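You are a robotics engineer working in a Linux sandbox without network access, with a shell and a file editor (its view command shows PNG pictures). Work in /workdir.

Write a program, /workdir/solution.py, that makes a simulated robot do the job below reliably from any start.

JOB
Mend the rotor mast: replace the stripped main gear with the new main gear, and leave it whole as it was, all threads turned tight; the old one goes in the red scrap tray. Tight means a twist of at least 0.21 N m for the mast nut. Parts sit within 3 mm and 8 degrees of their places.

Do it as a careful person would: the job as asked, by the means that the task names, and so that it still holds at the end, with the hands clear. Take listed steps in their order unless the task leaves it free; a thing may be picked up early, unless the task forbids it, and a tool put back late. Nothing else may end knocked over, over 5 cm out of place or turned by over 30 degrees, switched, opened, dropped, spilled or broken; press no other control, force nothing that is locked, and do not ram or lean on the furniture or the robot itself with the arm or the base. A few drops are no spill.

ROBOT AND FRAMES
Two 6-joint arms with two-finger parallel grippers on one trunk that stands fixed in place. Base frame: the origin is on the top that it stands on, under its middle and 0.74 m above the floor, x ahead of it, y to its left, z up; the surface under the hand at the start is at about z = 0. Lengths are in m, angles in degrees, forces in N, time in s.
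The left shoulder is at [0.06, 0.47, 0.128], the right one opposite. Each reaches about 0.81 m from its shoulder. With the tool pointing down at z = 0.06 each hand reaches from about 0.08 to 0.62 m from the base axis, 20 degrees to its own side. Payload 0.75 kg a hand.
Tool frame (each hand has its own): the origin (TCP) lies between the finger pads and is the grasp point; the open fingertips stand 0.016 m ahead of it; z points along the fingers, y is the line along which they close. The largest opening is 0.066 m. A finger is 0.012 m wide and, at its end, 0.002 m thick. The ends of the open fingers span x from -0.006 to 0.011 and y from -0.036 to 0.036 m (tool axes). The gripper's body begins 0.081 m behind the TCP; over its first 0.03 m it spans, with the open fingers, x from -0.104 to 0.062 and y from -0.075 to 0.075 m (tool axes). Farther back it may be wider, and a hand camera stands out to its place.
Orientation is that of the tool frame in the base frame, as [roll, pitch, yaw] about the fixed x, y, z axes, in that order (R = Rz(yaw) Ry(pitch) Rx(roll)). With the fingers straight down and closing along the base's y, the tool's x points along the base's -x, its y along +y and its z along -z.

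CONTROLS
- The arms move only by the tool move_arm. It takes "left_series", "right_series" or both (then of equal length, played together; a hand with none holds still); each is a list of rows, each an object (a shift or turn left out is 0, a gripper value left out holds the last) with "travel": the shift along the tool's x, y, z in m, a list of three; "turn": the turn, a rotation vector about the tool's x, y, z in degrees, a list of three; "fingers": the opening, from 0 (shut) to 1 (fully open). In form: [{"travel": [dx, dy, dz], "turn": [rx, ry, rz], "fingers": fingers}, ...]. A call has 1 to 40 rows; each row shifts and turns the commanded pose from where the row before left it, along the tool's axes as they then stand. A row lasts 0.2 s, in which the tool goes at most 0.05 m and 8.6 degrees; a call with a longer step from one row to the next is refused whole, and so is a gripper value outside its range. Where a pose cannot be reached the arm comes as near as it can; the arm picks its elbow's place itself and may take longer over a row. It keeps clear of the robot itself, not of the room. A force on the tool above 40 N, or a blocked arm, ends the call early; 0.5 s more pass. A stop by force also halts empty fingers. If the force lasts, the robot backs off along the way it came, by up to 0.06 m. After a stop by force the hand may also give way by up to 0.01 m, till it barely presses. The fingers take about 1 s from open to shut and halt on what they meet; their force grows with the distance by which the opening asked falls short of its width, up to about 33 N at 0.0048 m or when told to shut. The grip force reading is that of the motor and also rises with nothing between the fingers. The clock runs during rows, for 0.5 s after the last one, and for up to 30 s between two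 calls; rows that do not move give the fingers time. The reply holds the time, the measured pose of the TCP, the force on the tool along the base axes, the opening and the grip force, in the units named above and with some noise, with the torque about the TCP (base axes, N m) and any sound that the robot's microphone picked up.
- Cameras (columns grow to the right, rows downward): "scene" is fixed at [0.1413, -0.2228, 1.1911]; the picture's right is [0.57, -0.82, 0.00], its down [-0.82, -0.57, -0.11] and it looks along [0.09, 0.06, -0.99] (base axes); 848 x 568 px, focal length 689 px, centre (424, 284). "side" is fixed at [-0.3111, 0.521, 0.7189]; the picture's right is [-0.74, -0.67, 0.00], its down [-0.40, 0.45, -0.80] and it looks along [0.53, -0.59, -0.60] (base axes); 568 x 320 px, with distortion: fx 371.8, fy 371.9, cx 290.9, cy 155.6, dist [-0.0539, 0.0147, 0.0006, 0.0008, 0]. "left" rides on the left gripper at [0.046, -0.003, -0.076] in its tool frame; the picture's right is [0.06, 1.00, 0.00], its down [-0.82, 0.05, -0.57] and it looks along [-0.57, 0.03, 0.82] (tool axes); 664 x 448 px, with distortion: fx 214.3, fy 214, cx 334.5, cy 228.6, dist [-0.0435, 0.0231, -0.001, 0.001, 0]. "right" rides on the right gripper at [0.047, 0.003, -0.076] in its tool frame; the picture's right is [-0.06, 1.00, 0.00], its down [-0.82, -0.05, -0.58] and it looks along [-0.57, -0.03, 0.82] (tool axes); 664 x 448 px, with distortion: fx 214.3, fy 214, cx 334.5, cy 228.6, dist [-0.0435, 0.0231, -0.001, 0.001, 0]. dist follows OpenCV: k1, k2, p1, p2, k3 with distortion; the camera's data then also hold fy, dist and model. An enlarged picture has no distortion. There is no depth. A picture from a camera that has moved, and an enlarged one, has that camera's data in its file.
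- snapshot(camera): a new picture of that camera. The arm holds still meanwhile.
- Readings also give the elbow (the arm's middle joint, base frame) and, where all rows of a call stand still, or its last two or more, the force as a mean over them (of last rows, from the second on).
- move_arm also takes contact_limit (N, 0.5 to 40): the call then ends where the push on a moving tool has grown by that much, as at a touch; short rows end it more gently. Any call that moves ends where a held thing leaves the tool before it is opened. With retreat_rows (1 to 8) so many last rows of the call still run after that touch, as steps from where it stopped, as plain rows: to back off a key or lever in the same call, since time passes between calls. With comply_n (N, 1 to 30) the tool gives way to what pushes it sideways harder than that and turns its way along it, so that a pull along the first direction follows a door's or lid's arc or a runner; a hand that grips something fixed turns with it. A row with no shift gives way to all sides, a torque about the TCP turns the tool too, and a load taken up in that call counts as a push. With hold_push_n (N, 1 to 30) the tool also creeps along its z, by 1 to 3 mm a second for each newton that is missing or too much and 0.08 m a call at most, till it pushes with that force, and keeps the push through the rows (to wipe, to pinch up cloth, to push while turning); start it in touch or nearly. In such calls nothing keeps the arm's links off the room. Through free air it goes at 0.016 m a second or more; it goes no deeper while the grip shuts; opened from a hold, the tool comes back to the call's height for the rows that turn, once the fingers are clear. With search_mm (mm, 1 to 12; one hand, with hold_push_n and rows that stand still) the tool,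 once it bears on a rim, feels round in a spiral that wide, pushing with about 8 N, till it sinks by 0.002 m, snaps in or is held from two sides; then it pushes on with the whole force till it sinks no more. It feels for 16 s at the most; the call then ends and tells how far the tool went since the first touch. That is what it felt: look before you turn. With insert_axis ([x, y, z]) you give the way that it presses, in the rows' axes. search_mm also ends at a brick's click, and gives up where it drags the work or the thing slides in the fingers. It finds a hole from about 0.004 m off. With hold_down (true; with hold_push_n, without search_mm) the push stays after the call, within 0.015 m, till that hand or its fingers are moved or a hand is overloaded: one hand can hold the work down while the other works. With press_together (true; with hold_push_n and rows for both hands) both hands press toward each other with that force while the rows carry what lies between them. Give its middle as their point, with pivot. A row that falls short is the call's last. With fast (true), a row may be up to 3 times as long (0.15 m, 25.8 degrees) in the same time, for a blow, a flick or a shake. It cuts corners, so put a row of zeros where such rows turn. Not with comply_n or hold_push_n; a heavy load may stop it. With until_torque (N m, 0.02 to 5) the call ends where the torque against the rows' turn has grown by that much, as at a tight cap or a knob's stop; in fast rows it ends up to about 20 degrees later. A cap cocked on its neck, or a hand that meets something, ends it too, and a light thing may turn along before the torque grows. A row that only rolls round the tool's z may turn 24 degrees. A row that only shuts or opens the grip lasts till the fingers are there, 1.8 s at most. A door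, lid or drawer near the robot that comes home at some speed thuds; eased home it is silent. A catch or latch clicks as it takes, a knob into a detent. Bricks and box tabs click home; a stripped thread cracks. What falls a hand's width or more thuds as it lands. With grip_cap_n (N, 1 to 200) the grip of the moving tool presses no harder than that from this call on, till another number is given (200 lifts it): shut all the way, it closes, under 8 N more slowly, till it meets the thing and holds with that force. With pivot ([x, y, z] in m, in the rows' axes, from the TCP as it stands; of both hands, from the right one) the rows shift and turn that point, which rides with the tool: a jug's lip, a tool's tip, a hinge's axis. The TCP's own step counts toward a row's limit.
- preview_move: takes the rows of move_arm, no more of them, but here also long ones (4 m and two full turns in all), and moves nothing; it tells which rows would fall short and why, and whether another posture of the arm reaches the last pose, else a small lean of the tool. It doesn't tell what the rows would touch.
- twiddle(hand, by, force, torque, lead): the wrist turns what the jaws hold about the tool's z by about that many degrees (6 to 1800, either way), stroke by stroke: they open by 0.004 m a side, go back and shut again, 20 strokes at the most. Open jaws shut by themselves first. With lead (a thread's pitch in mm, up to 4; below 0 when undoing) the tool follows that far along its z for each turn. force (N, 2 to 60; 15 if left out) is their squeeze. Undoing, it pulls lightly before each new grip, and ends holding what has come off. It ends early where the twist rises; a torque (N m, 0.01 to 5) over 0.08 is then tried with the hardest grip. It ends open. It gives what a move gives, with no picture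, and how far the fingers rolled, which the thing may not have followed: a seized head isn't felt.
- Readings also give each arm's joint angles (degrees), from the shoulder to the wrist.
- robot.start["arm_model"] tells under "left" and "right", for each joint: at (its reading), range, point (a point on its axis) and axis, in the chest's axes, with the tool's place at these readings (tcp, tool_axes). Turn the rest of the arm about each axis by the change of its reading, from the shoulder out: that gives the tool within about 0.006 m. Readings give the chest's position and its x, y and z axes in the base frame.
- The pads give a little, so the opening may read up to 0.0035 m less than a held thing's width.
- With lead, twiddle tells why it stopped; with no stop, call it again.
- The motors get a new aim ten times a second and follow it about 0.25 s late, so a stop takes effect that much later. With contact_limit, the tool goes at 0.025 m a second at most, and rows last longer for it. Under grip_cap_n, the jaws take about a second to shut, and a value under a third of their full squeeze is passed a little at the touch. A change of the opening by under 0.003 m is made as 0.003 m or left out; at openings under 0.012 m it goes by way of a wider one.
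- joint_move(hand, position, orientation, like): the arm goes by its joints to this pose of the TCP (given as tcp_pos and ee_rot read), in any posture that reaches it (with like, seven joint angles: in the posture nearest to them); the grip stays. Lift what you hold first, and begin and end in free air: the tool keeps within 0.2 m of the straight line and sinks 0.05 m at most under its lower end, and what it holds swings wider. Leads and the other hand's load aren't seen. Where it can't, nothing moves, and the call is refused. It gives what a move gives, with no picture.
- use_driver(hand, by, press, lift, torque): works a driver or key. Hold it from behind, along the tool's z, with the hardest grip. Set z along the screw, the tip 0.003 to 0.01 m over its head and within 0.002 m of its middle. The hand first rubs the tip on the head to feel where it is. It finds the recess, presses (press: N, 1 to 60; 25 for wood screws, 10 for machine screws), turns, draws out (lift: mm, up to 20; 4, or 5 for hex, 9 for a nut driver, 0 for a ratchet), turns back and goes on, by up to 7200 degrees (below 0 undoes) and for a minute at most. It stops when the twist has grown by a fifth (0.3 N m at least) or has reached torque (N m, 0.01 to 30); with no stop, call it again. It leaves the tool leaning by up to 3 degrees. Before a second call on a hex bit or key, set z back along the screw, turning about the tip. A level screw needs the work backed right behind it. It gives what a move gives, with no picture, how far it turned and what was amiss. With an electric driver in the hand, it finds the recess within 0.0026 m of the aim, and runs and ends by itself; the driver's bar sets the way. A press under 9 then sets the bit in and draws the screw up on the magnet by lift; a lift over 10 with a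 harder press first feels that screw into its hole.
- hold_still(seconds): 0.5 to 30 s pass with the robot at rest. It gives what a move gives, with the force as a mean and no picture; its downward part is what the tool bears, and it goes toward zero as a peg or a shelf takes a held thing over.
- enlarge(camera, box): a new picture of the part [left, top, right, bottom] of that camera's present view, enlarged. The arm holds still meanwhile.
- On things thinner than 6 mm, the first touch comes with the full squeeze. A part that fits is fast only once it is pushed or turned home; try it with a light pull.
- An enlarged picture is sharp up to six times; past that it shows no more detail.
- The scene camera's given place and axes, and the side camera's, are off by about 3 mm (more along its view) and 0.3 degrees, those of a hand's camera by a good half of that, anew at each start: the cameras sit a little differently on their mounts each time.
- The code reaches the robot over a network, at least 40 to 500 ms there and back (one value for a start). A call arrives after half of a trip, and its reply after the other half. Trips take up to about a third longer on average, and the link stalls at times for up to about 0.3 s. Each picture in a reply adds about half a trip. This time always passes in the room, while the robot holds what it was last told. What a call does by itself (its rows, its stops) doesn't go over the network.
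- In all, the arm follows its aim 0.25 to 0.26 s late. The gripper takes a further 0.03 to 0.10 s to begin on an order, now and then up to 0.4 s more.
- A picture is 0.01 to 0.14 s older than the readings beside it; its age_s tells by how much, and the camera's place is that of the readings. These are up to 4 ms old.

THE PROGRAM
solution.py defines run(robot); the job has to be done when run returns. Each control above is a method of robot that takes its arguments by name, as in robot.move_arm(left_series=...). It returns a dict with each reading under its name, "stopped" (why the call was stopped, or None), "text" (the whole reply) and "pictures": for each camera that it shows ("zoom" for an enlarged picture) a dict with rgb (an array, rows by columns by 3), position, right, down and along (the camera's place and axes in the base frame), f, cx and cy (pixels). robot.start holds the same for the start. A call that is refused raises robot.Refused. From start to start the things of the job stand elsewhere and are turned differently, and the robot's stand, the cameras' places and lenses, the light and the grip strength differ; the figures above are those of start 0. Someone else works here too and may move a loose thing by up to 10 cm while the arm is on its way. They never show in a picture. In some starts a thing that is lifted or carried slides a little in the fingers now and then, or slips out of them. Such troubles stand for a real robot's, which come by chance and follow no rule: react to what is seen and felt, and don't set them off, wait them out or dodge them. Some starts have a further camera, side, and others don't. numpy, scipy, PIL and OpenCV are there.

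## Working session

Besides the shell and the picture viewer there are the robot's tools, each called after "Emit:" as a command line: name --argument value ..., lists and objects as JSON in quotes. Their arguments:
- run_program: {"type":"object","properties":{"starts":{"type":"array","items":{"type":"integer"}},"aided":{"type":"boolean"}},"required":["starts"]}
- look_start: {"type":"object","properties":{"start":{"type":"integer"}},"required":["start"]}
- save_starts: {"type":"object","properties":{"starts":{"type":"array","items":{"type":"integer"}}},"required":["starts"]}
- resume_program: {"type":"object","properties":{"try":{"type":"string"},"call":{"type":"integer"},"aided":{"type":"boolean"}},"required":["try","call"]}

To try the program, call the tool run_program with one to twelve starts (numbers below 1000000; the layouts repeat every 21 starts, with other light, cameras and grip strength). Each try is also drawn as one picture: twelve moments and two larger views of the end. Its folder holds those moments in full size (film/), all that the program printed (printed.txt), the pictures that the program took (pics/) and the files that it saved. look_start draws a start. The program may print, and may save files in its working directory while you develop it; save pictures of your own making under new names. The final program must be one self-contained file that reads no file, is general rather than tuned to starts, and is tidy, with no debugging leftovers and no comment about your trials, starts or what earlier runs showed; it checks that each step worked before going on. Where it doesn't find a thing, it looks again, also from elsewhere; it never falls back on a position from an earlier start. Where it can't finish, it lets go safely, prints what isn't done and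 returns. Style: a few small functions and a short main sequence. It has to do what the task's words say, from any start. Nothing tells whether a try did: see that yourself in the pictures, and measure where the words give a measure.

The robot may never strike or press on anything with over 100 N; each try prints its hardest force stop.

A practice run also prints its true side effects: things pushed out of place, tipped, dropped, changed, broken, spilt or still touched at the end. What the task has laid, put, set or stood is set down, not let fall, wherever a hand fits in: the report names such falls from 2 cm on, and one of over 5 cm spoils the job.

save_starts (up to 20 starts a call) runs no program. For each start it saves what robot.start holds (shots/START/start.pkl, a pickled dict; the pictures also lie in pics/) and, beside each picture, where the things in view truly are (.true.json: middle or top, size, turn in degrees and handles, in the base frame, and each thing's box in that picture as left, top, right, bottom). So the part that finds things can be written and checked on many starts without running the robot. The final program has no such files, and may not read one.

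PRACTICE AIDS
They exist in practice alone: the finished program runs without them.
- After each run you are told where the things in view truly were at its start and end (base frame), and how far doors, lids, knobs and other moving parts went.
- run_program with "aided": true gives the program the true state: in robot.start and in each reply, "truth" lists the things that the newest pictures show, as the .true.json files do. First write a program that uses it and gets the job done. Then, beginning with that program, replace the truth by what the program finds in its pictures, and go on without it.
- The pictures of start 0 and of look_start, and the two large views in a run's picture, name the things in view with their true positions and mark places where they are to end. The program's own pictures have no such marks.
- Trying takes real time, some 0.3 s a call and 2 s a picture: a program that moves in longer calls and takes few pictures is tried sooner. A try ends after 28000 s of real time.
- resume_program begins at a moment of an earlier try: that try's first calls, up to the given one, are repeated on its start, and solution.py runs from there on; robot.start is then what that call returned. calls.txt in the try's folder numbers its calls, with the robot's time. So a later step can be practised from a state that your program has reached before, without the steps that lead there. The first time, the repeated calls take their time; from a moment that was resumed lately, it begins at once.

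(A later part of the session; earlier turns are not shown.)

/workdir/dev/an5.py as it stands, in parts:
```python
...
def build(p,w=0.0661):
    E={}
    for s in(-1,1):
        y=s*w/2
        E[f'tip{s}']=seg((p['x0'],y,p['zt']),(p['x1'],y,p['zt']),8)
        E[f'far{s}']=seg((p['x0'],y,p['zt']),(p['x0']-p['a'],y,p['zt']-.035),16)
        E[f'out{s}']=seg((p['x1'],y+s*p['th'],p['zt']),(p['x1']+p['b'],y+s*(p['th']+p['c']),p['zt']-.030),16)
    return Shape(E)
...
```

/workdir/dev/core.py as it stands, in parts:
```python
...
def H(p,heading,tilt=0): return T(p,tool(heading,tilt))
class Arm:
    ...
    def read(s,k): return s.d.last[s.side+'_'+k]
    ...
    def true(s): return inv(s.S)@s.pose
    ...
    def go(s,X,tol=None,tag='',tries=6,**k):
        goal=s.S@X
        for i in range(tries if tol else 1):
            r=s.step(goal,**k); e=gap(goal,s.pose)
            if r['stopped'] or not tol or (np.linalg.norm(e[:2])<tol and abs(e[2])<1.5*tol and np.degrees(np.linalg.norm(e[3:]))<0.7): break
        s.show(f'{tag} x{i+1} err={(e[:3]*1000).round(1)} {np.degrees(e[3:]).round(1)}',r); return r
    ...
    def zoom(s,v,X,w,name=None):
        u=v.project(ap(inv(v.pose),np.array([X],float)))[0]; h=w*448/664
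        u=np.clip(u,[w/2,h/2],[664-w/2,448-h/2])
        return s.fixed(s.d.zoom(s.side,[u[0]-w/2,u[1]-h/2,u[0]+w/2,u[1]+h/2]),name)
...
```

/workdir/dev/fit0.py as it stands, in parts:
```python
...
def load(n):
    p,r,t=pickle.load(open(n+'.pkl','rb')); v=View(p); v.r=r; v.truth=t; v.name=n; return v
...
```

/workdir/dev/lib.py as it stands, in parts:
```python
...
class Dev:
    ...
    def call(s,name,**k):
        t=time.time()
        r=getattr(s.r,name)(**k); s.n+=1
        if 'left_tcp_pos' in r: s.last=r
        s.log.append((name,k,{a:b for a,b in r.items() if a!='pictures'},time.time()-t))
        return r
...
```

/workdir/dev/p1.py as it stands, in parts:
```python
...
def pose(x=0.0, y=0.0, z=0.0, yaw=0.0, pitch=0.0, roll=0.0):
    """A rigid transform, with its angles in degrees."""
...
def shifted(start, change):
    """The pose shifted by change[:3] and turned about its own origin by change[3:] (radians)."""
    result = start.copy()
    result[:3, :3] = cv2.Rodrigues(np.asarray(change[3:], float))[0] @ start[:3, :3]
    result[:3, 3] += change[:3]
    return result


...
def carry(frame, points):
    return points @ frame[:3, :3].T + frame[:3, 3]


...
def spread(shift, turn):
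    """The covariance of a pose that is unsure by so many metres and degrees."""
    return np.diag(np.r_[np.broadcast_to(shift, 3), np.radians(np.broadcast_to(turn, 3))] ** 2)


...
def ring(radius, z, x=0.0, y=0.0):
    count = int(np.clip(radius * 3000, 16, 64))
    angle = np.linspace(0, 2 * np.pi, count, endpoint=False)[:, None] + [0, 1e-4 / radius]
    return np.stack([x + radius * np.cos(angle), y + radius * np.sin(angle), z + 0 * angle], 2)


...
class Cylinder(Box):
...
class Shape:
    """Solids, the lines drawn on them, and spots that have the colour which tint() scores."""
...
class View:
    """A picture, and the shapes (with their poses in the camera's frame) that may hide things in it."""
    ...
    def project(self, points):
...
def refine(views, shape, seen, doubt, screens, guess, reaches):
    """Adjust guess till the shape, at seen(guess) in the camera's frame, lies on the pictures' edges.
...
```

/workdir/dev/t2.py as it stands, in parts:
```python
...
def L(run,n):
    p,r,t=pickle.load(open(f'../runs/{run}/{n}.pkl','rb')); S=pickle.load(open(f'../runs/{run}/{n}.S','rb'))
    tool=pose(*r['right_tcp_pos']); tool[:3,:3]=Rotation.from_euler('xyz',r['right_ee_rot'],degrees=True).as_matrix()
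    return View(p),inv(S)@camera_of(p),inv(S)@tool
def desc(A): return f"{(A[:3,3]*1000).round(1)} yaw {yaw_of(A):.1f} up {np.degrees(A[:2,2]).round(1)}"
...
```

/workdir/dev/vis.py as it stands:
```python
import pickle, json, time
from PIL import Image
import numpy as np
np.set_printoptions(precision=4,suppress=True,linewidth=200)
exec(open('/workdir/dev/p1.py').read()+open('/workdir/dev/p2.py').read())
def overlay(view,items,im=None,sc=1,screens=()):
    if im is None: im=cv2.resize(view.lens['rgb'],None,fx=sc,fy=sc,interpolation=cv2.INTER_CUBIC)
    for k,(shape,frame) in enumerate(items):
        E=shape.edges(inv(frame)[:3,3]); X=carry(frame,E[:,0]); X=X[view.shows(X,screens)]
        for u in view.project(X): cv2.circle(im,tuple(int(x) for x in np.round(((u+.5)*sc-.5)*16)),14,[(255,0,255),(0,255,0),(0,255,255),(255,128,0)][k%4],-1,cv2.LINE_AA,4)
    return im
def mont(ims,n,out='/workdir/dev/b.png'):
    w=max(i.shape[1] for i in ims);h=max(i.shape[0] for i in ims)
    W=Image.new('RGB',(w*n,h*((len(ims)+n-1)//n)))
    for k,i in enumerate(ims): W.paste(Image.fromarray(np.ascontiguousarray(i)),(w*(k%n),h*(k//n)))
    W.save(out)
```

View /workdir/dev/b.png

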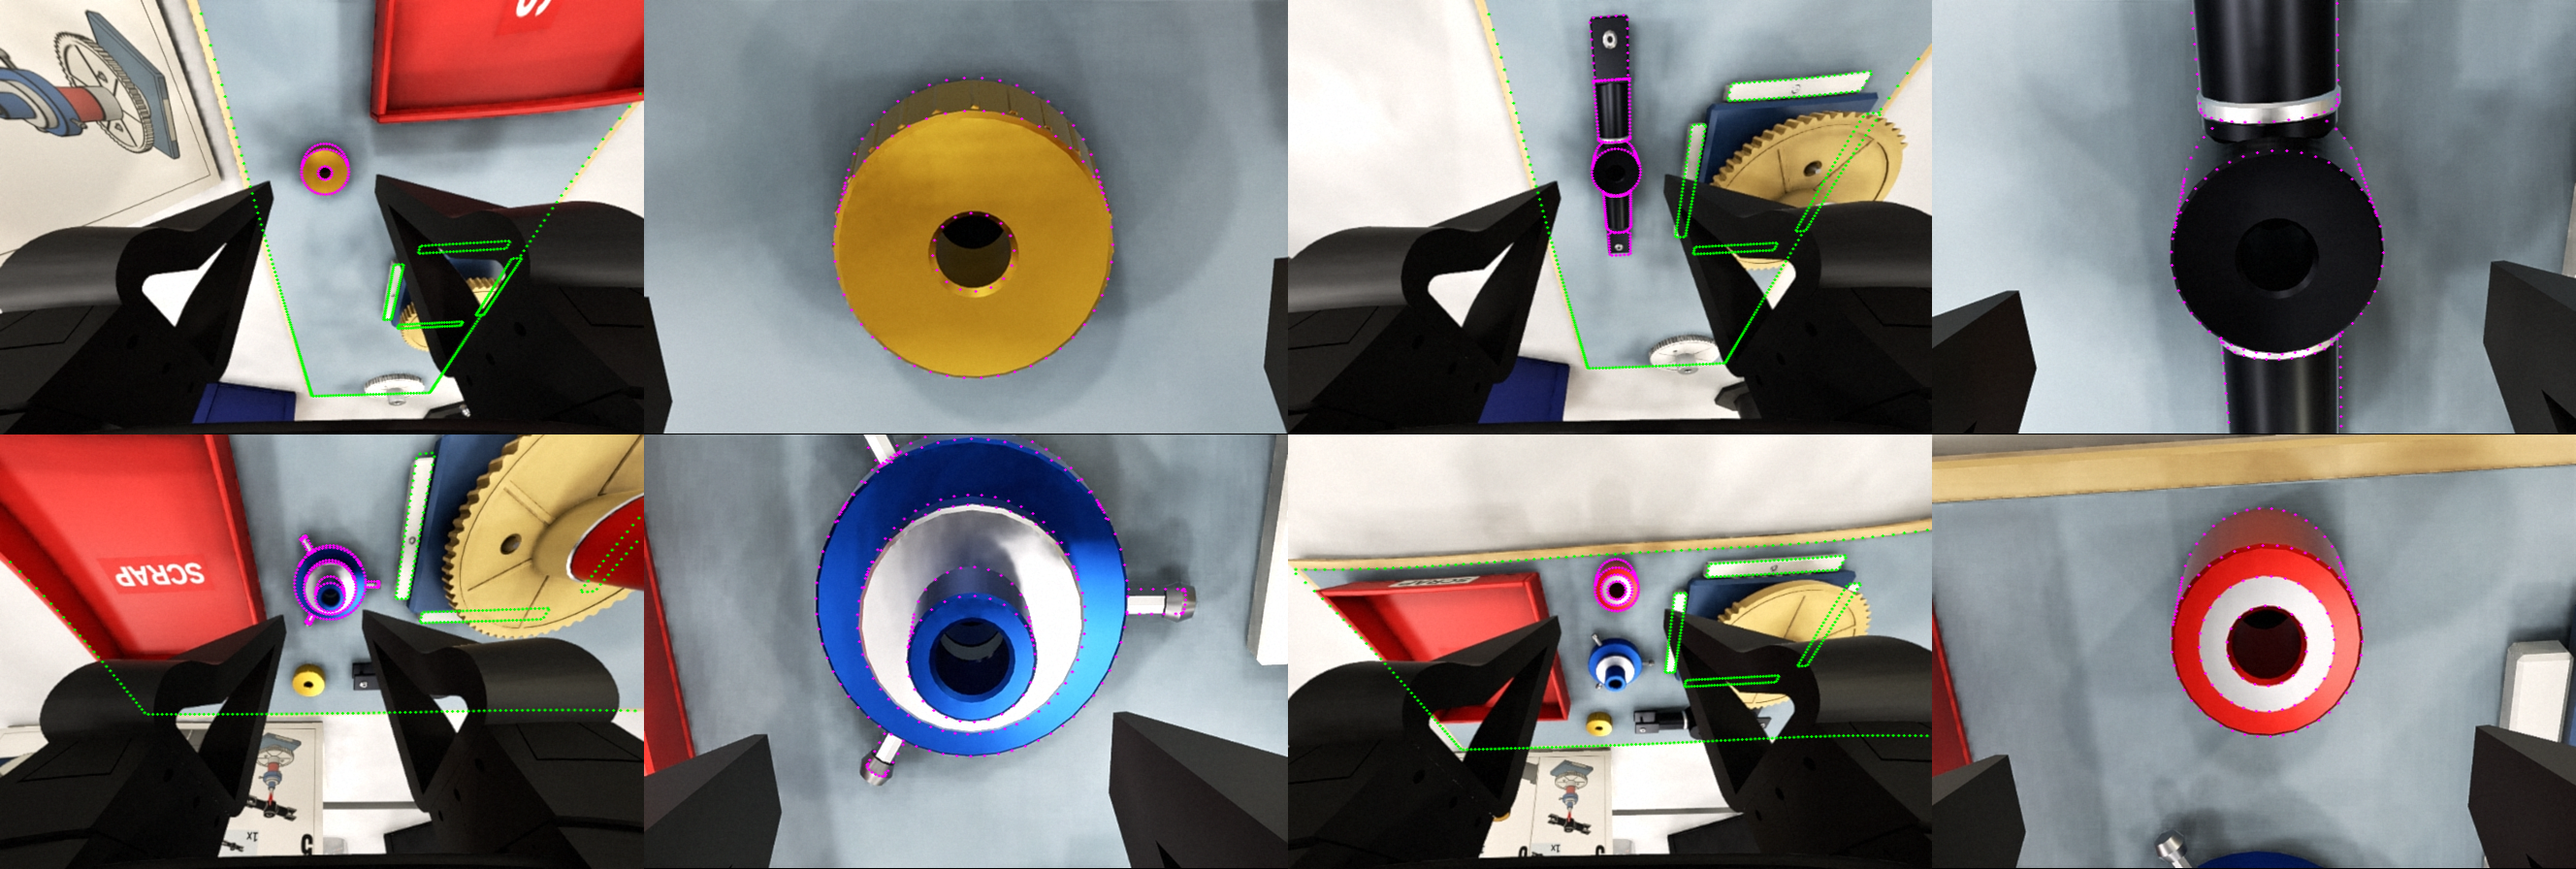

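View /workdir/dev/c.png

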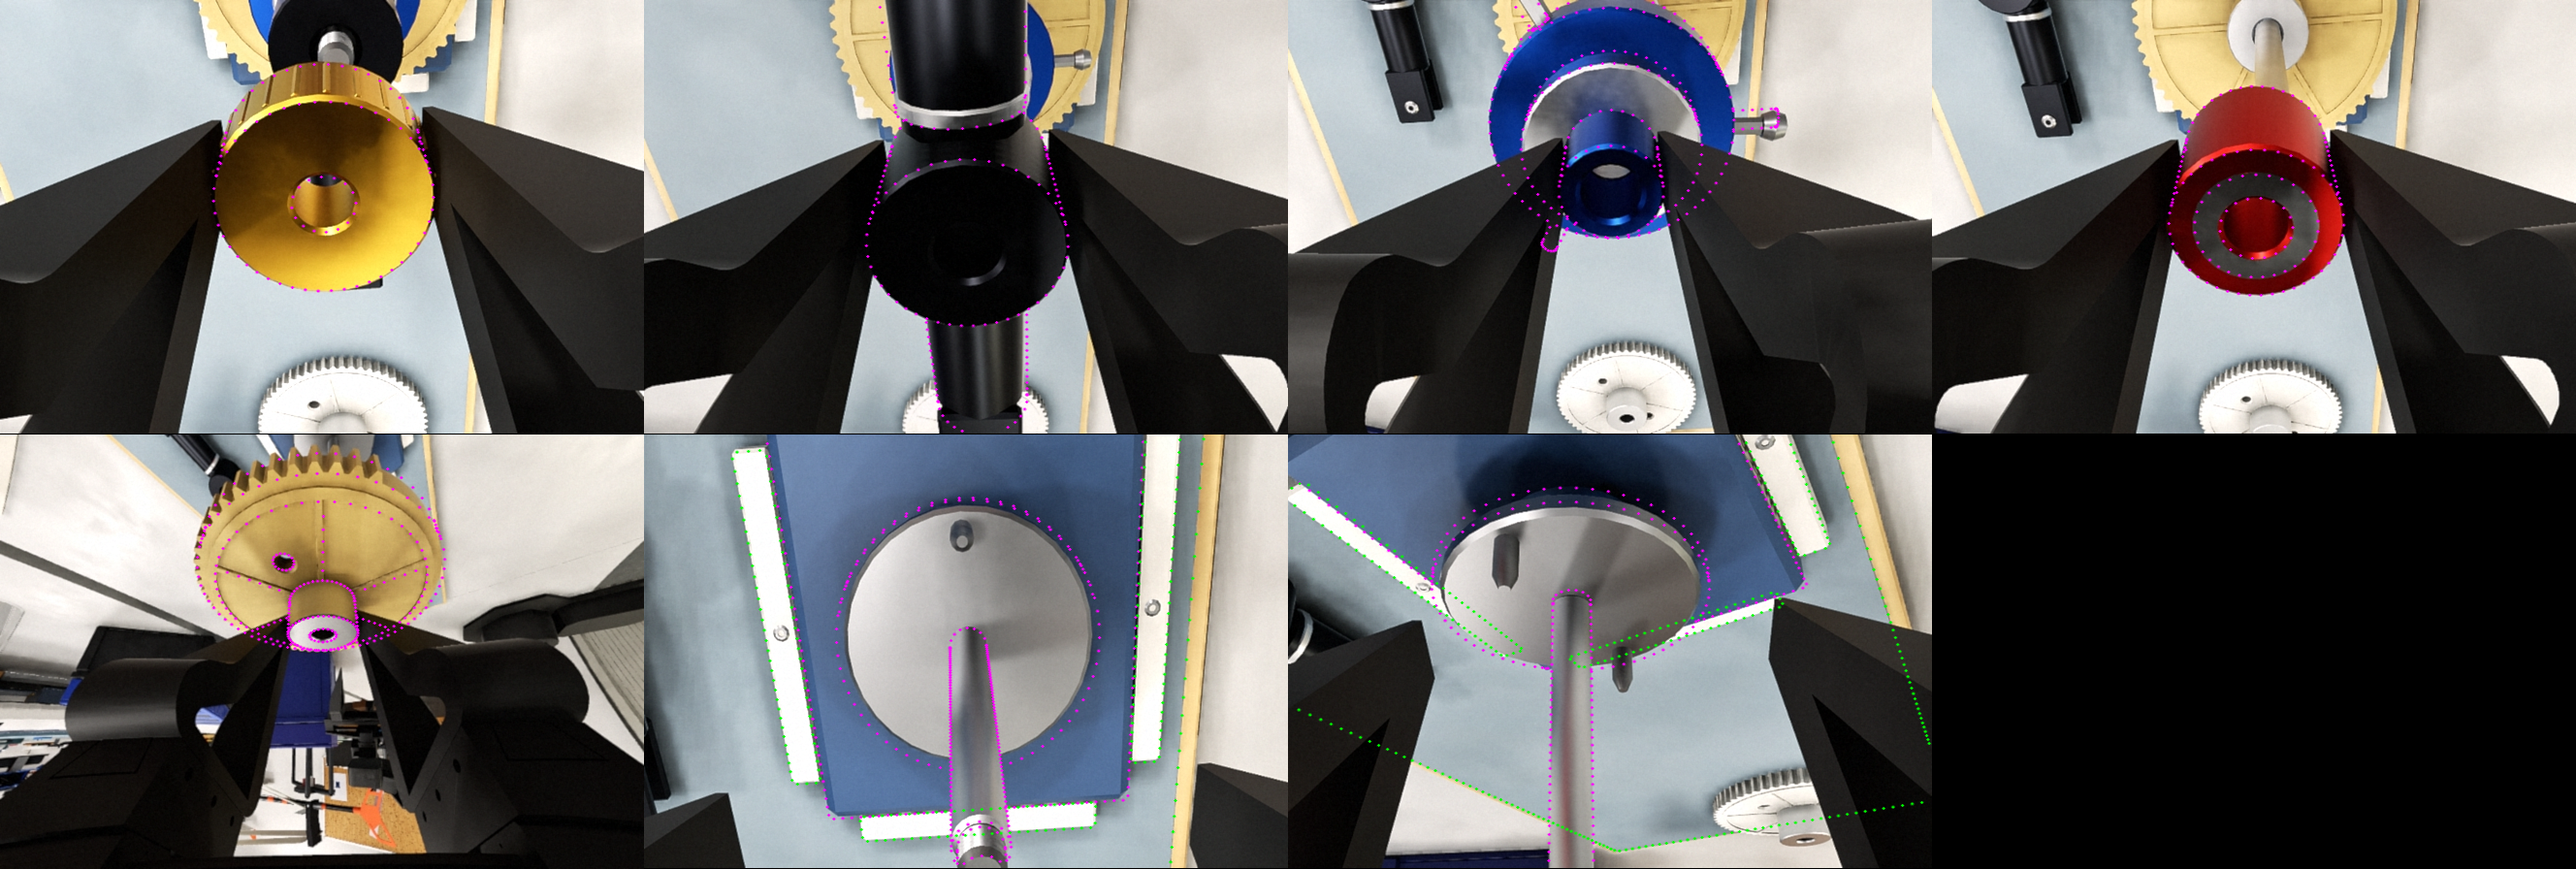

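```bash
cd /workdir/dev; cat > t3.py <<'E'
from t2 import *
def tune(name,build,par,groups,doubt):
    poses=[A for vs,cam,A in groups]
    def score(par,upd=False):
        sh=build(**{k:v/1000 for k,v in par.items()}); tot=0
        for i,(vs,cam,_) in enumerate(groups):
            A=poses[i]; x,cov,s=refine(vs,sh,lambda x:inv(cam)@shifted(A,x),doubt,(),np.zeros(6),(6,3) if upd else (3,))
            if upd: poses[i]=shifted(A,x)
            tot+=s
        return tot/len(groups)
    best=score(par,True); print(name,'start',round(best,3))
    for it in range(2):
        for k in par:
            ds=np.array([-2,-1.4,-1,-.6,-.3,0,.3,.6,1,1.4,2]) if it==0 else np.array([-.4,-.2,0,.2,.4])
            sc=[score({**par,k:par[k]+d}) for d in ds]; par[k]=round(par[k]+ds[np.argmax(sc)],2)
        best=score(par,True)
    print(name,round(best,3),par); 
    for A in poses: print('   ',desc(A))
def G(run,a,z,A,hand=None):
    v,cam,tool=L(run,a); vs=[v]+([L(run,z)[0]] if z else [])
    if hand: A=pose(tool[0,3],tool[1,3],tool[2,3]-hand)
    else:
        x,cov,sup=fit([v],BOARD,lambda x:inv(shifted(cam,x)),spread(.005,.7),starts=20); cam=shifted(cam,x)
    return vs,cam,A
R='011_start1'; Q='012_start1'
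def gear(rim,hole,hr,g,gz,hub,bore,t):
    holes = [ring(hole, t, y=y) for y in (-hr, hr)]
    return Shape([Cylinder(rim, 0, t), Cylinder(hub, t, 0.028)],holes+[ring(g,gz), ring(bore, 0.028)])
tune('gear',gear,dict(rim=54.5,hole=4,hr=30,g=48,gz=10.5,hub=16,bore=6.2,t=10),[G(Q,a,a+'_z',pose(z=.046)) for a in('g1','g2','g3')]+[G(Q,'g6',None,None,.033),G(R,'b1','b1_z',pose(z=.046))],spread([.002,.002,.001],[.5,.5,2]))
def stand(bx,by,bz,f,f0,m,s,pr,pR):
    return Shape([Box(-bx,bx,-by,by,0,bz), Cylinder(f, f0, 0.036),Cylinder(m, 0.036, 0.155), Cylinder(s, 0.155, 0.165)]+[Cylinder(pr,.036,.046,pose(y=y)) for y in(-pR,pR)])
tune('stand',stand,dict(bx=50,by=60,bz=11,f=34,f0=33,m=5,s=4,pr=2.7,pR=30),[G(Q,a,a+'_z',pose(z=.01)) for a in('e1','e2','e3')],spread([.002,.002,.0003],[.2,.2,1]))
def head(hub,r,a0,a1,w,b1,bz):
    solids = [Cylinder(hub, 0, 0.029)]
    for yaw in (0, 180): solids += [Cylinder(r, a0, a1, pose(z=0.0145, yaw=yaw, roll=90)),Box(-w, w, a1, b1, 0.004, bz, pose(yaw=yaw))]
    return Shape(solids)
tune('head',head,dict(hub=16,r=10,a0=21,a1=52,w=9,b1=77,bz=25),[G(R,'r8','r9',pose(.1127,-.0237,.01)),G(R,'r6','r7',None,.02),G(R,'r1','r1_z',pose(z=.138)),G(R,'r2','r2_z',pose(z=.138))],spread([.002,.002,.001],[.5,.5,2]))
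def sw(r1,h1,r2,h2,r3,lr,l1,lz):
    links = [Cylinder(lr, r1, l1, pose(z=lz, yaw=yaw, pitch=90)) for yaw in (-60, 60, 180)]
    return Shape([Cylinder(r1, 0, h1), Cylinder(r2, h1, h2), Cylinder(r3, h2, 0.036)] + links)
tune('swash',sw,dict(r1=25.7,h1=12,r2=18,h2=20,r3=9.2,lr=1.8,l1=33,lz=6),[G(R,'s8','s9',pose(.0287,-.1195,.01,-92)),G(R,'s1','s1_z',pose(z=.102)),G(R,'s2','s2_z',pose(z=.102))],spread([.002,.002,.001],[.5,.5,2]))
E
time python t3.py; python - <<'E'
import sys; sys.path.insert(0,'/workdir/dev')
import os; os.chdir('/workdir/dev')
from t2 import *
# triangulate finger outline points from two openings
for n in('r8','s8','b4','s4'):
    v,cam,tool=L('011_start1',n); print(n,pickle.load(open(f'../runs/011_start1/{n}.pkl','rb'))[1]['right_width'])
ims=[]
for n,w in(('r8',.0533),('s4',.0182)):
    v,cam,tool=L('011_start1',n); im=v.lens['rgb'].copy()
    for s in(-1,1):
        P=np.array([(-.002,-.0005,.017),(.0095,-.0005,.017),(.0095,.004,.017),(.017,.013,-.014),(.025,.046,-.03),(.03,.07,-.05),(-.02,.07,-.07),(-.017,-.0005,-.07)])
        P[:,1]=s*(P[:,1]+w/2); cv2.polylines(im,[v.project(carry(inv(cam)@tool,P)).astype(np.int32)],True,(255,0,255),1)
    ims.append(im)
mont(ims,2)
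E
```

```text
gear start 0.55
gear 0.583 {'rim': np.float64(54.2), 'hole': np.float64(2.8), 'hr': np.float64(29.7), 'g': np.float64(48.0), 'gz': np.float64(10.8), 'hub': np.float64(16.0), 'bore': np.float64(6.0), 't': np.float64(10.1)}
    [ 0.3  0.6 45.3] yaw 1.7 up [-0.2  0.1]
    [ 0.5  0.6 46. ] yaw -0.0 up [0.2 0.1]
    [ 0.3  0.3 45.2] yaw -0.2 up [0.2 0.4]
    [  0.1  -4.4 202.9] yaw -2.1 up [-0.6 -0.5]
    [ 0.  -0.1 45.2] yaw -0.1 up [-0.3 -0. ]
stand start 0.617
stand 0.759 {'bx': np.float64(51.2), 'by': np.float64(61.0), 'bz': np.float64(10.6), 'f': np.float64(32.8), 'f0': np.float64(33.2), 'm': np.float64(5.0), 's': np.float64(4.0), 'pr': np.float64(2.9), 'pR': np.float64(28.2)}
    [-0.2 -0.6  9.8] yaw -0.1 up [0.1 0.4]
    [-0.1 -0.4  9.8] yaw -0.0 up [-0.2 -0.2]
    [-0.3 -0.1 10. ] yaw -0.3 up [0.4 0.3]
head start 0.615
head 0.689 {'hub': np.float64(16.0), 'r': np.float64(10.0), 'a0': np.float64(20.6), 'a1': np.float64(50.4), 'w': np.float64(9.3), 'b1': np.float64(75.4), 'bz': np.float64(23.2)}
    [112.9 -23.7   8.5] yaw -0.0 up [-0.1 -0.3]
    [  0.6  -0.8 183.9] yaw -0.5 up [0.5 0.7]
    [ -0.2   0.1 136.5] yaw 0.1 up [-0.1  0. ]
    [ -0.1   0.4 137.3] yaw 0.1 up [-0.1  0.4]
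swash start 0.693
swash 0.759 {'r1': np.float64(26.0), 'h1': np.float64(11.7), 'r2': np.float64(18.0), 'h2': np.float64(19.7), 'r3': np.float64(9.5), 'lr': np.float64(1.8), 'l1': np.float64(33.0), 'lz': np.float64(6.0)}
    [  29.3 -119.6    6.8] yaw -92.2 up [-0.5  0.4]
    [  0.    0.6 100.9] yaw -0.2 up [-0.1 -0.1]
    [ -0.    0.7 101.5] yaw -0.1 up [-0.1 -0.2]
r8 0.0533
s8 0.0391
b4 0.029
s4 0.0182
real	0m17.276s
user	0m17.159s
sys	0m0.098s
```

View /workdir/dev/b.png

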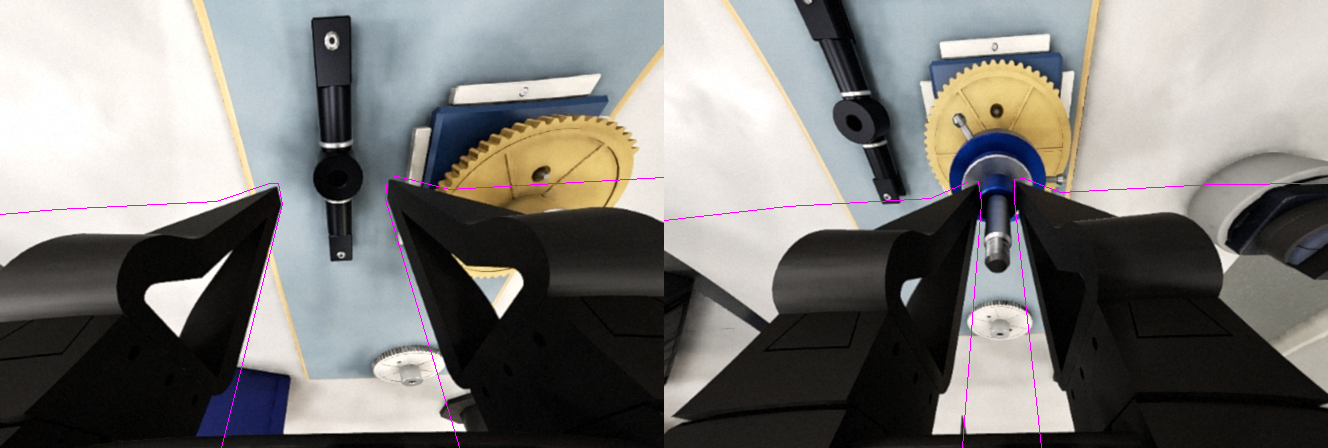

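```bash
cd /workdir/dev; python - <<'E'
s=open('t3.py').read()
s=s.replace("spread([.002,.002,.001],[.5,.5,2])","spread([.002,.002,.00003],[.05,.05,2])").replace("+[G(Q,'g6',None,None,.033),G(R,'b1'","+[G(R,'b1'").replace("G(R,'r6','r7',None,.02),","").replace("hole=4,hr=30","hole=4,hr=28").replace("print(name,round(best,3),par)","print(name,round(best,3),{k:float(v) for k,v in par.items()})")
s=s.replace("tune('stand'","0 and tune('stand'")
s+='''
D=spread([.002,.002,.00003],[.05,.05,2])
tune('nut',lambda r,h,b,z0:Shape([Cylinder(r,z0,h)],[ring(b,h)]),dict(r=16,h=14,b=4.7,z0=0),[G(R,'n5','n6',pose(.1205,-.145,.01))]+[G('010_start1',a,a+'_z',pose(z=.1674)) for a in 'abc'],D)
tune('block',lambda r,h,m,b:Shape([Cylinder(r,0,h)],[ring(m,h),ring(b,h)]),dict(r=14.8,h=28,m=10.5,b=6.2),[G(R,'b8','b9',pose(-.0504,-.1154,.01))]+[G(R,a,a+'_z',pose(z=.074)) for a in('b1','b2')],D)
'''
open('t3.py','w').write(s)
E
python t3.py; python - <<'E'
import json,glob
t=json.load(open(glob.glob('/workdir/shots/1/pics/*scene.true.json')[0])); t=t['things'] if isinstance(t,dict) else t
for x in t: print({k:x[k] for k in x if k!='box'})
E
```

```text
gear start 0.563
gear 0.591 {'rim': 54.2, 'hole': 4.6, 'hr': 28.2, 'g': 48.0, 'gz': 10.5, 'hub': 16.0, 'bore': 6.2, 't': 9.7}
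    [ 0.1  0.3 46. ] yaw 0.2 up [-0.  0.]
    [ 0.6  0.6 46. ] yaw -0.1 up [-0. -0.]
    [ 0.3  0.2 46. ] yaw -0.4 up [-0. -0.]
    [-0.  -0.2 46. ] yaw 0.1 up [-0.  0.]
head start 0.578
head 0.698 {'hub': 15.9, 'r': 10.0, 'a0': 21.0, 'a1': 50.0, 'w': 9.4, 'b1': 76.4, 'bz': 22.6}
    [112.9 -24.4  10. ] yaw -0.0 up [ 0. -0.]
    [ -0.1  -0.2 138. ] yaw 0.1 up [-0.  0.]
    [ -0.2   0.1 138. ] yaw 0.2 up [-0.  0.]
swash start 0.647
swash 0.0 {'r1': 25.7, 'h1': 12.3, 'r2': 18.0, 'h2': 19.7, 'r3': 9.5, 'lr': 0.0, 'l1': 32.6, 'lz': 7.6}
    [nan nan nan] yaw nan up [nan nan]
    [nan nan nan] yaw nan up [nan nan]
    [nan nan nan] yaw nan up [nan nan]
nut start 0.668
nut 0.812 {'r': 16.0, 'h': 13.4, 'b': 4.4, 'z0': 0.6}
    [ 120.4 -145.1   10. ] yaw -0.1 up [0. 0.]
    [ -0.9  -0.2 167.4] yaw -0.1 up [0. 0.]
    [ -0.4  -0.1 167.4] yaw -0.2 up [-0.  0.]
    [ -0.2  -0.1 167.4] yaw -0.1 up [0. 0.]
block start 0.67
block 0.683 {'r': 14.8, 'h': 27.5, 'm': 10.5, 'b': 6.2}
    [ -50.5 -115.4   10. ] yaw -0.2 up [-0. -0.]
    [-0.1 -0.2 74. ] yaw 0.2 up [-0.  0.]
    [ 0.3  0.7 74. ] yaw 0.1 up [ 0. -0.]
{'name': 'main gear', 'centre': [0.284, 0.22, 0.024], 'size': [0.112, 0.112, 0.028], 'yaw': 128.0, 'tilt': 0, 'foot_top_z': [0.01, 0.038]}
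{'name': 'bearing block', 'centre': [0.27, -0.08, 0.088], 'size': [0.03, 0.03, 0.028], 'yaw': -90.0, 'tilt': 0, 'foot_top_z': [0.074, 0.102]}
{'name': 'swashplate', 'centre': [0.266, -0.08, 0.12], 'size': [0.061, 0.06, 0.036], 'yaw': -90.0, 'tilt': 0, 'foot_top_z': [0.102, 0.138]}
{'name': 'rotor head', 'centre': [0.27, -0.08, 0.152], 'size': [0.154, 0.032, 0.029], 'yaw': -90.0, 'tilt': 0, 'foot_top_z': [0.138, 0.167]}
{'name': 'mast nut', 'centre': [0.27, -0.08, 0.174], 'size': [0.032, 0.032, 0.014], 'yaw': -90.0, 'tilt': 0, 'foot_top_z': [0.167, 0.181]}
{'name': 'stripped main gear', 'centre': [0.27, -0.08, 0.06], 'size': [0.112, 0.112, 0.028], 'yaw': -90.0, 'tilt': 0, 'foot_top_z': [0.046, 0.074]}
{'name': 'red scrap tray inside', 'top': [0.285, -0.33, 0.014], 'size': [0.14, 0.14], 'yaw': -90.0}
{'name': 'blue tool box lid', 'centre': [0.623, 0.355, 0.27], 'handles': [[0.703, 0.289, 0.273]], 'moves': 'turns', 'axis': [-0.42, -0.91, 0.0], 'pivot': [0.538, 0.395, 0.23], 'now': -0.0, 'shut_open': [0.0, 100.0]}
{'name': 'scrap tray', 'centre': [0.285, -0.33, 0.023], 'size': [0.15, 0.15, 0.025], 'yaw': -90.0, 'tilt': 0, 'foot_top_z': [0.01, 0.035]}
{'name': 'blue tool box', 'centre': [0.631, 0.352, 0.115], 'size': [0.26, 0.2, 0.23], 'yaw': 65.0, 'tilt': 0, 'foot_top_z': [0.0, 0.23]}
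{'name': 'mast stand', 'centre': [0.27, -0.08, 0.093], 'size': [0.12, 0.1, 0.165], 'yaw': -90.0, 'tilt': 0, 'foot_top_z': [0.01, 0.175]}
{'name': 'rotor project board', 'centre': [0.325, -0.08, 0.01], 'size': [0.72, 0.26, 0.019], 'yaw': -90.0, 'tilt': 0, 'foot_top_z': [0.0, 0.019]}
{'name': 'rotor leaflet', 'centre': [0.568, -0.426, 0.133], 'size': [0.42, 0.193, 0.265], 'yaw': -90.0, 'tilt': 0, 'foot_top_z': [0.0, 0.265]}<string>:75: RuntimeWarning: divide by zero encountered in scalar divide
<string>:76: RuntimeWarning: invalid value encountered in cos
<string>:76: RuntimeWarning: invalid value encountered in sin
<string>:76: RuntimeWarning: invalid value encountered in multiply
```

```bash
cat > /workdir/solution.py <<'E'
import sys; sys.path.insert(0,'/workdir/dev')
from core import *
def run(robot):
    d=Dev(robot); R=Arm(d,'right',robot.start['arm_model']['right']); L=Arm(d,'left',robot.start['arm_model']['left'])
    print('start',(inv(R.pose)@View(robot.start['pictures']['right']).pose)[:3,3]*1000)
    L.go(H((0.03,0.5,0.30),0))
    for z in(.28,.24):
        R.go(H((0,0,z),90)); ref=None
        for i in range(6):
            p=d.zoom('right',[277,80,387,154]); v=View(p); g=cv2.cvtColor(p['rgb'],cv2.COLOR_RGB2GRAY).astype('f')
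            if ref is None: ref=(v,g); X=ap(v.pose,np.array([[(332-p['cx'])/p['f'],(224-p['cy'])/p['f'],1]])*.25)
            sh=cv2.phaseCorrelate(ref[1],g)[0]
            print(i,'image',np.round(sh,1),'given',(v.project(ap(inv(v.pose),X))-ref[0].project(ap(inv(ref[0].pose),X)))[0].round(1),'cam in last read',((inv(R.pose)@v.pose)[:3,3]*1000).round(2))
            if i>=3: d.call('hold_still',seconds=.5); print('    read',R.pose[:3,3]*1000,'cam in next read',((inv(R.pose)@v.pose)[:3,3]*1000).round(2))
E
```

```text
(no output)
```

Emit:
run_program --starts '[1]' --aided true

```text
start 1: the program ran to its end; ended at 22 s after 21 calls; force stops 0; side effects: none; picture: runs/014_start1/film.png
truly, at the start (base frame, m): main gear middle [0.284, 0.22, 0.024], turned 128.0 degrees; bearing block middle [0.27, -0.08, 0.088], turned -90.0 degrees; swashplate middle [0.266, -0.08, 0.12], turned -90.0 degrees; rotor head middle [0.27, -0.08, 0.152], turned -90.0 degrees; mast nut middle [0.27, -0.08, 0.174], turned -90.0 degrees; stripped main gear middle [0.27, -0.08, 0.06], turned -90.0 degrees; red scrap tray inside top [0.285, -0.33, 0.014], turned -90.0 degrees; blue tool box lid middle [0.623, 0.355, 0.27], turned to -0.0 degrees (shut 0.0, open 100.0); scrap tray middle [0.285, -0.33, 0.023], turned -90.0 degrees; blue tool box middle [0.631, 0.352, 0.115], turned 65.0 degrees; mast stand middle [0.27, -0.08, 0.093], turned -90.0 degrees; rotor project board middle [0.325, -0.08, 0.01], turned -90.0 degrees; rotor leaflet middle [0.568, -0.426, 0.133], turned -90.0 degrees
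truly, at the end (base frame, m): main gear middle [0.284, 0.22, 0.024], turned 128.0 degrees; bearing block middle [0.27, -0.08, 0.088], turned -90.0 degrees; swashplate middle [0.266, -0.08, 0.12], turned -90.0 degrees; rotor head middle [0.27, -0.08, 0.152], turned -90.0 degrees; mast nut middle [0.27, -0.08, 0.174], turned -90.0 degrees; stripped main gear middle [0.27, -0.08, 0.06], turned -90.0 degrees; red scrap tray inside top [0.285, -0.33, 0.014], turned -90.0 degrees; mast stand middle [0.27, -0.08, 0.093], turned -90.0 degrees; rotor project board middle [0.325, -0.08, 0.01], turned -90.0 degrees; scrap tray middle [0.285, -0.33, 0.023], turned -90.0 degrees; blue tool box lid middle [0.623, 0.355, 0.27], turned to -0.0 degrees (shut 0.0, open 100.0); blue tool box middle [0.631, 0.352, 0.115], turned 65.0 degrees
truly, parts that move: blue tool box lid turns from 0 (shut) to 100 (open) degrees: -0 at the start, -0 to -0 on the way, -0 at the end
start [ 46.8273   1.284  -75.7827]
[1]  x1 err=[-1.6 -2.3 -0.4] [ 0.2 -0.  -0.1] at=[ 28.4 497.7 299.6] F=[5.2, -0.9, 4.0] w=0.0661 g=0.0 Mz=0.0 q5,6=[103.5  12.4]  
[2]  x1 err=[-0.2  0.6 -2.9] [-0.6 -0.1 -0.4] at=[ -0.2   0.6 277.1] F=[-3.9, -8.0, -6.0] w=0.0661 g=0.0 Mz=-0.01 q5,6=[107.3 -27.9]  
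0 image [0.5 0. ] given [0. 0.] cam in last read [ 47.72   3.04 -75.81]
1 image [ 0.6 -0.6] given [ 0.  -0.4] cam in last read [ 47.72   3.04 -75.81]
2 image [ 0.6 -1.2] given [-0. -1.] cam in last read [ 47.62   3.04 -75.81]
3 image [ 0.5 -1.3] given [-0.  -1.2] cam in last read [ 47.62   3.04 -75.81]
    read [270.1 -78.8 277.4] cam in next read [ 48.08   3.29 -75.6 ]
4 image [ 0.4 -3.4] given [-0.  -2.7] cam in last read [ 47.88   3.29 -75.6 ]
    read [270.  -78.6 277.3] cam in next read [ 48.07   3.27 -75.7 ]
5 image [ 0.3 -4.3] given [-0.6 -3.9] cam in last read [ 47.88   3.37 -75.7 ]
    read [270.  -78.4 277.3] cam in next read [ 48.08   3.37 -75.7 ]
[12]  x1 err=[ 0.3  0.4 -4.6] [-0.7  0.2  0.2] at=[  0.3   0.4 235.4] F=[4.3, 9.2, 3.3] w=0.0661 g=0.1 Mz=-0.01 q5,6=[ 98.3 -28.5]  
0 image [0.5 0. ] given [0. 0.] cam in last read [ 48.31   2.83 -74.71]
1 image [0.4 0.7] given [0.  0.6] cam in last read [ 48.41   2.83 -74.7 ]
2 image [0.4 1.2] given [-0.1  1.1] cam in last read [ 48.51   2.83 -74.7 ]
3 image [0.3 1.8] given [-0.6  1.6] cam in last read [ 48.61   2.93 -74.7 ]
    read [270.6 -80.4 234.5] cam in next read [ 47.69   3.23 -75.69]
4 image [0.2 3.9] given [0.4 2.7] cam in last read [ 47.89   3.03 -75.69]
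    read [270.6 -80.6 234.7] cam in next read [ 47.69   2.95 -75.49]
5 image [0.2 5.4] given [0.5 3.2] cam in last read [ 47.89   2.95 -75.69]
    read [270.6 -80.9 234.9] cam in next read [ 47.59   2.95 -75.5 ]
```

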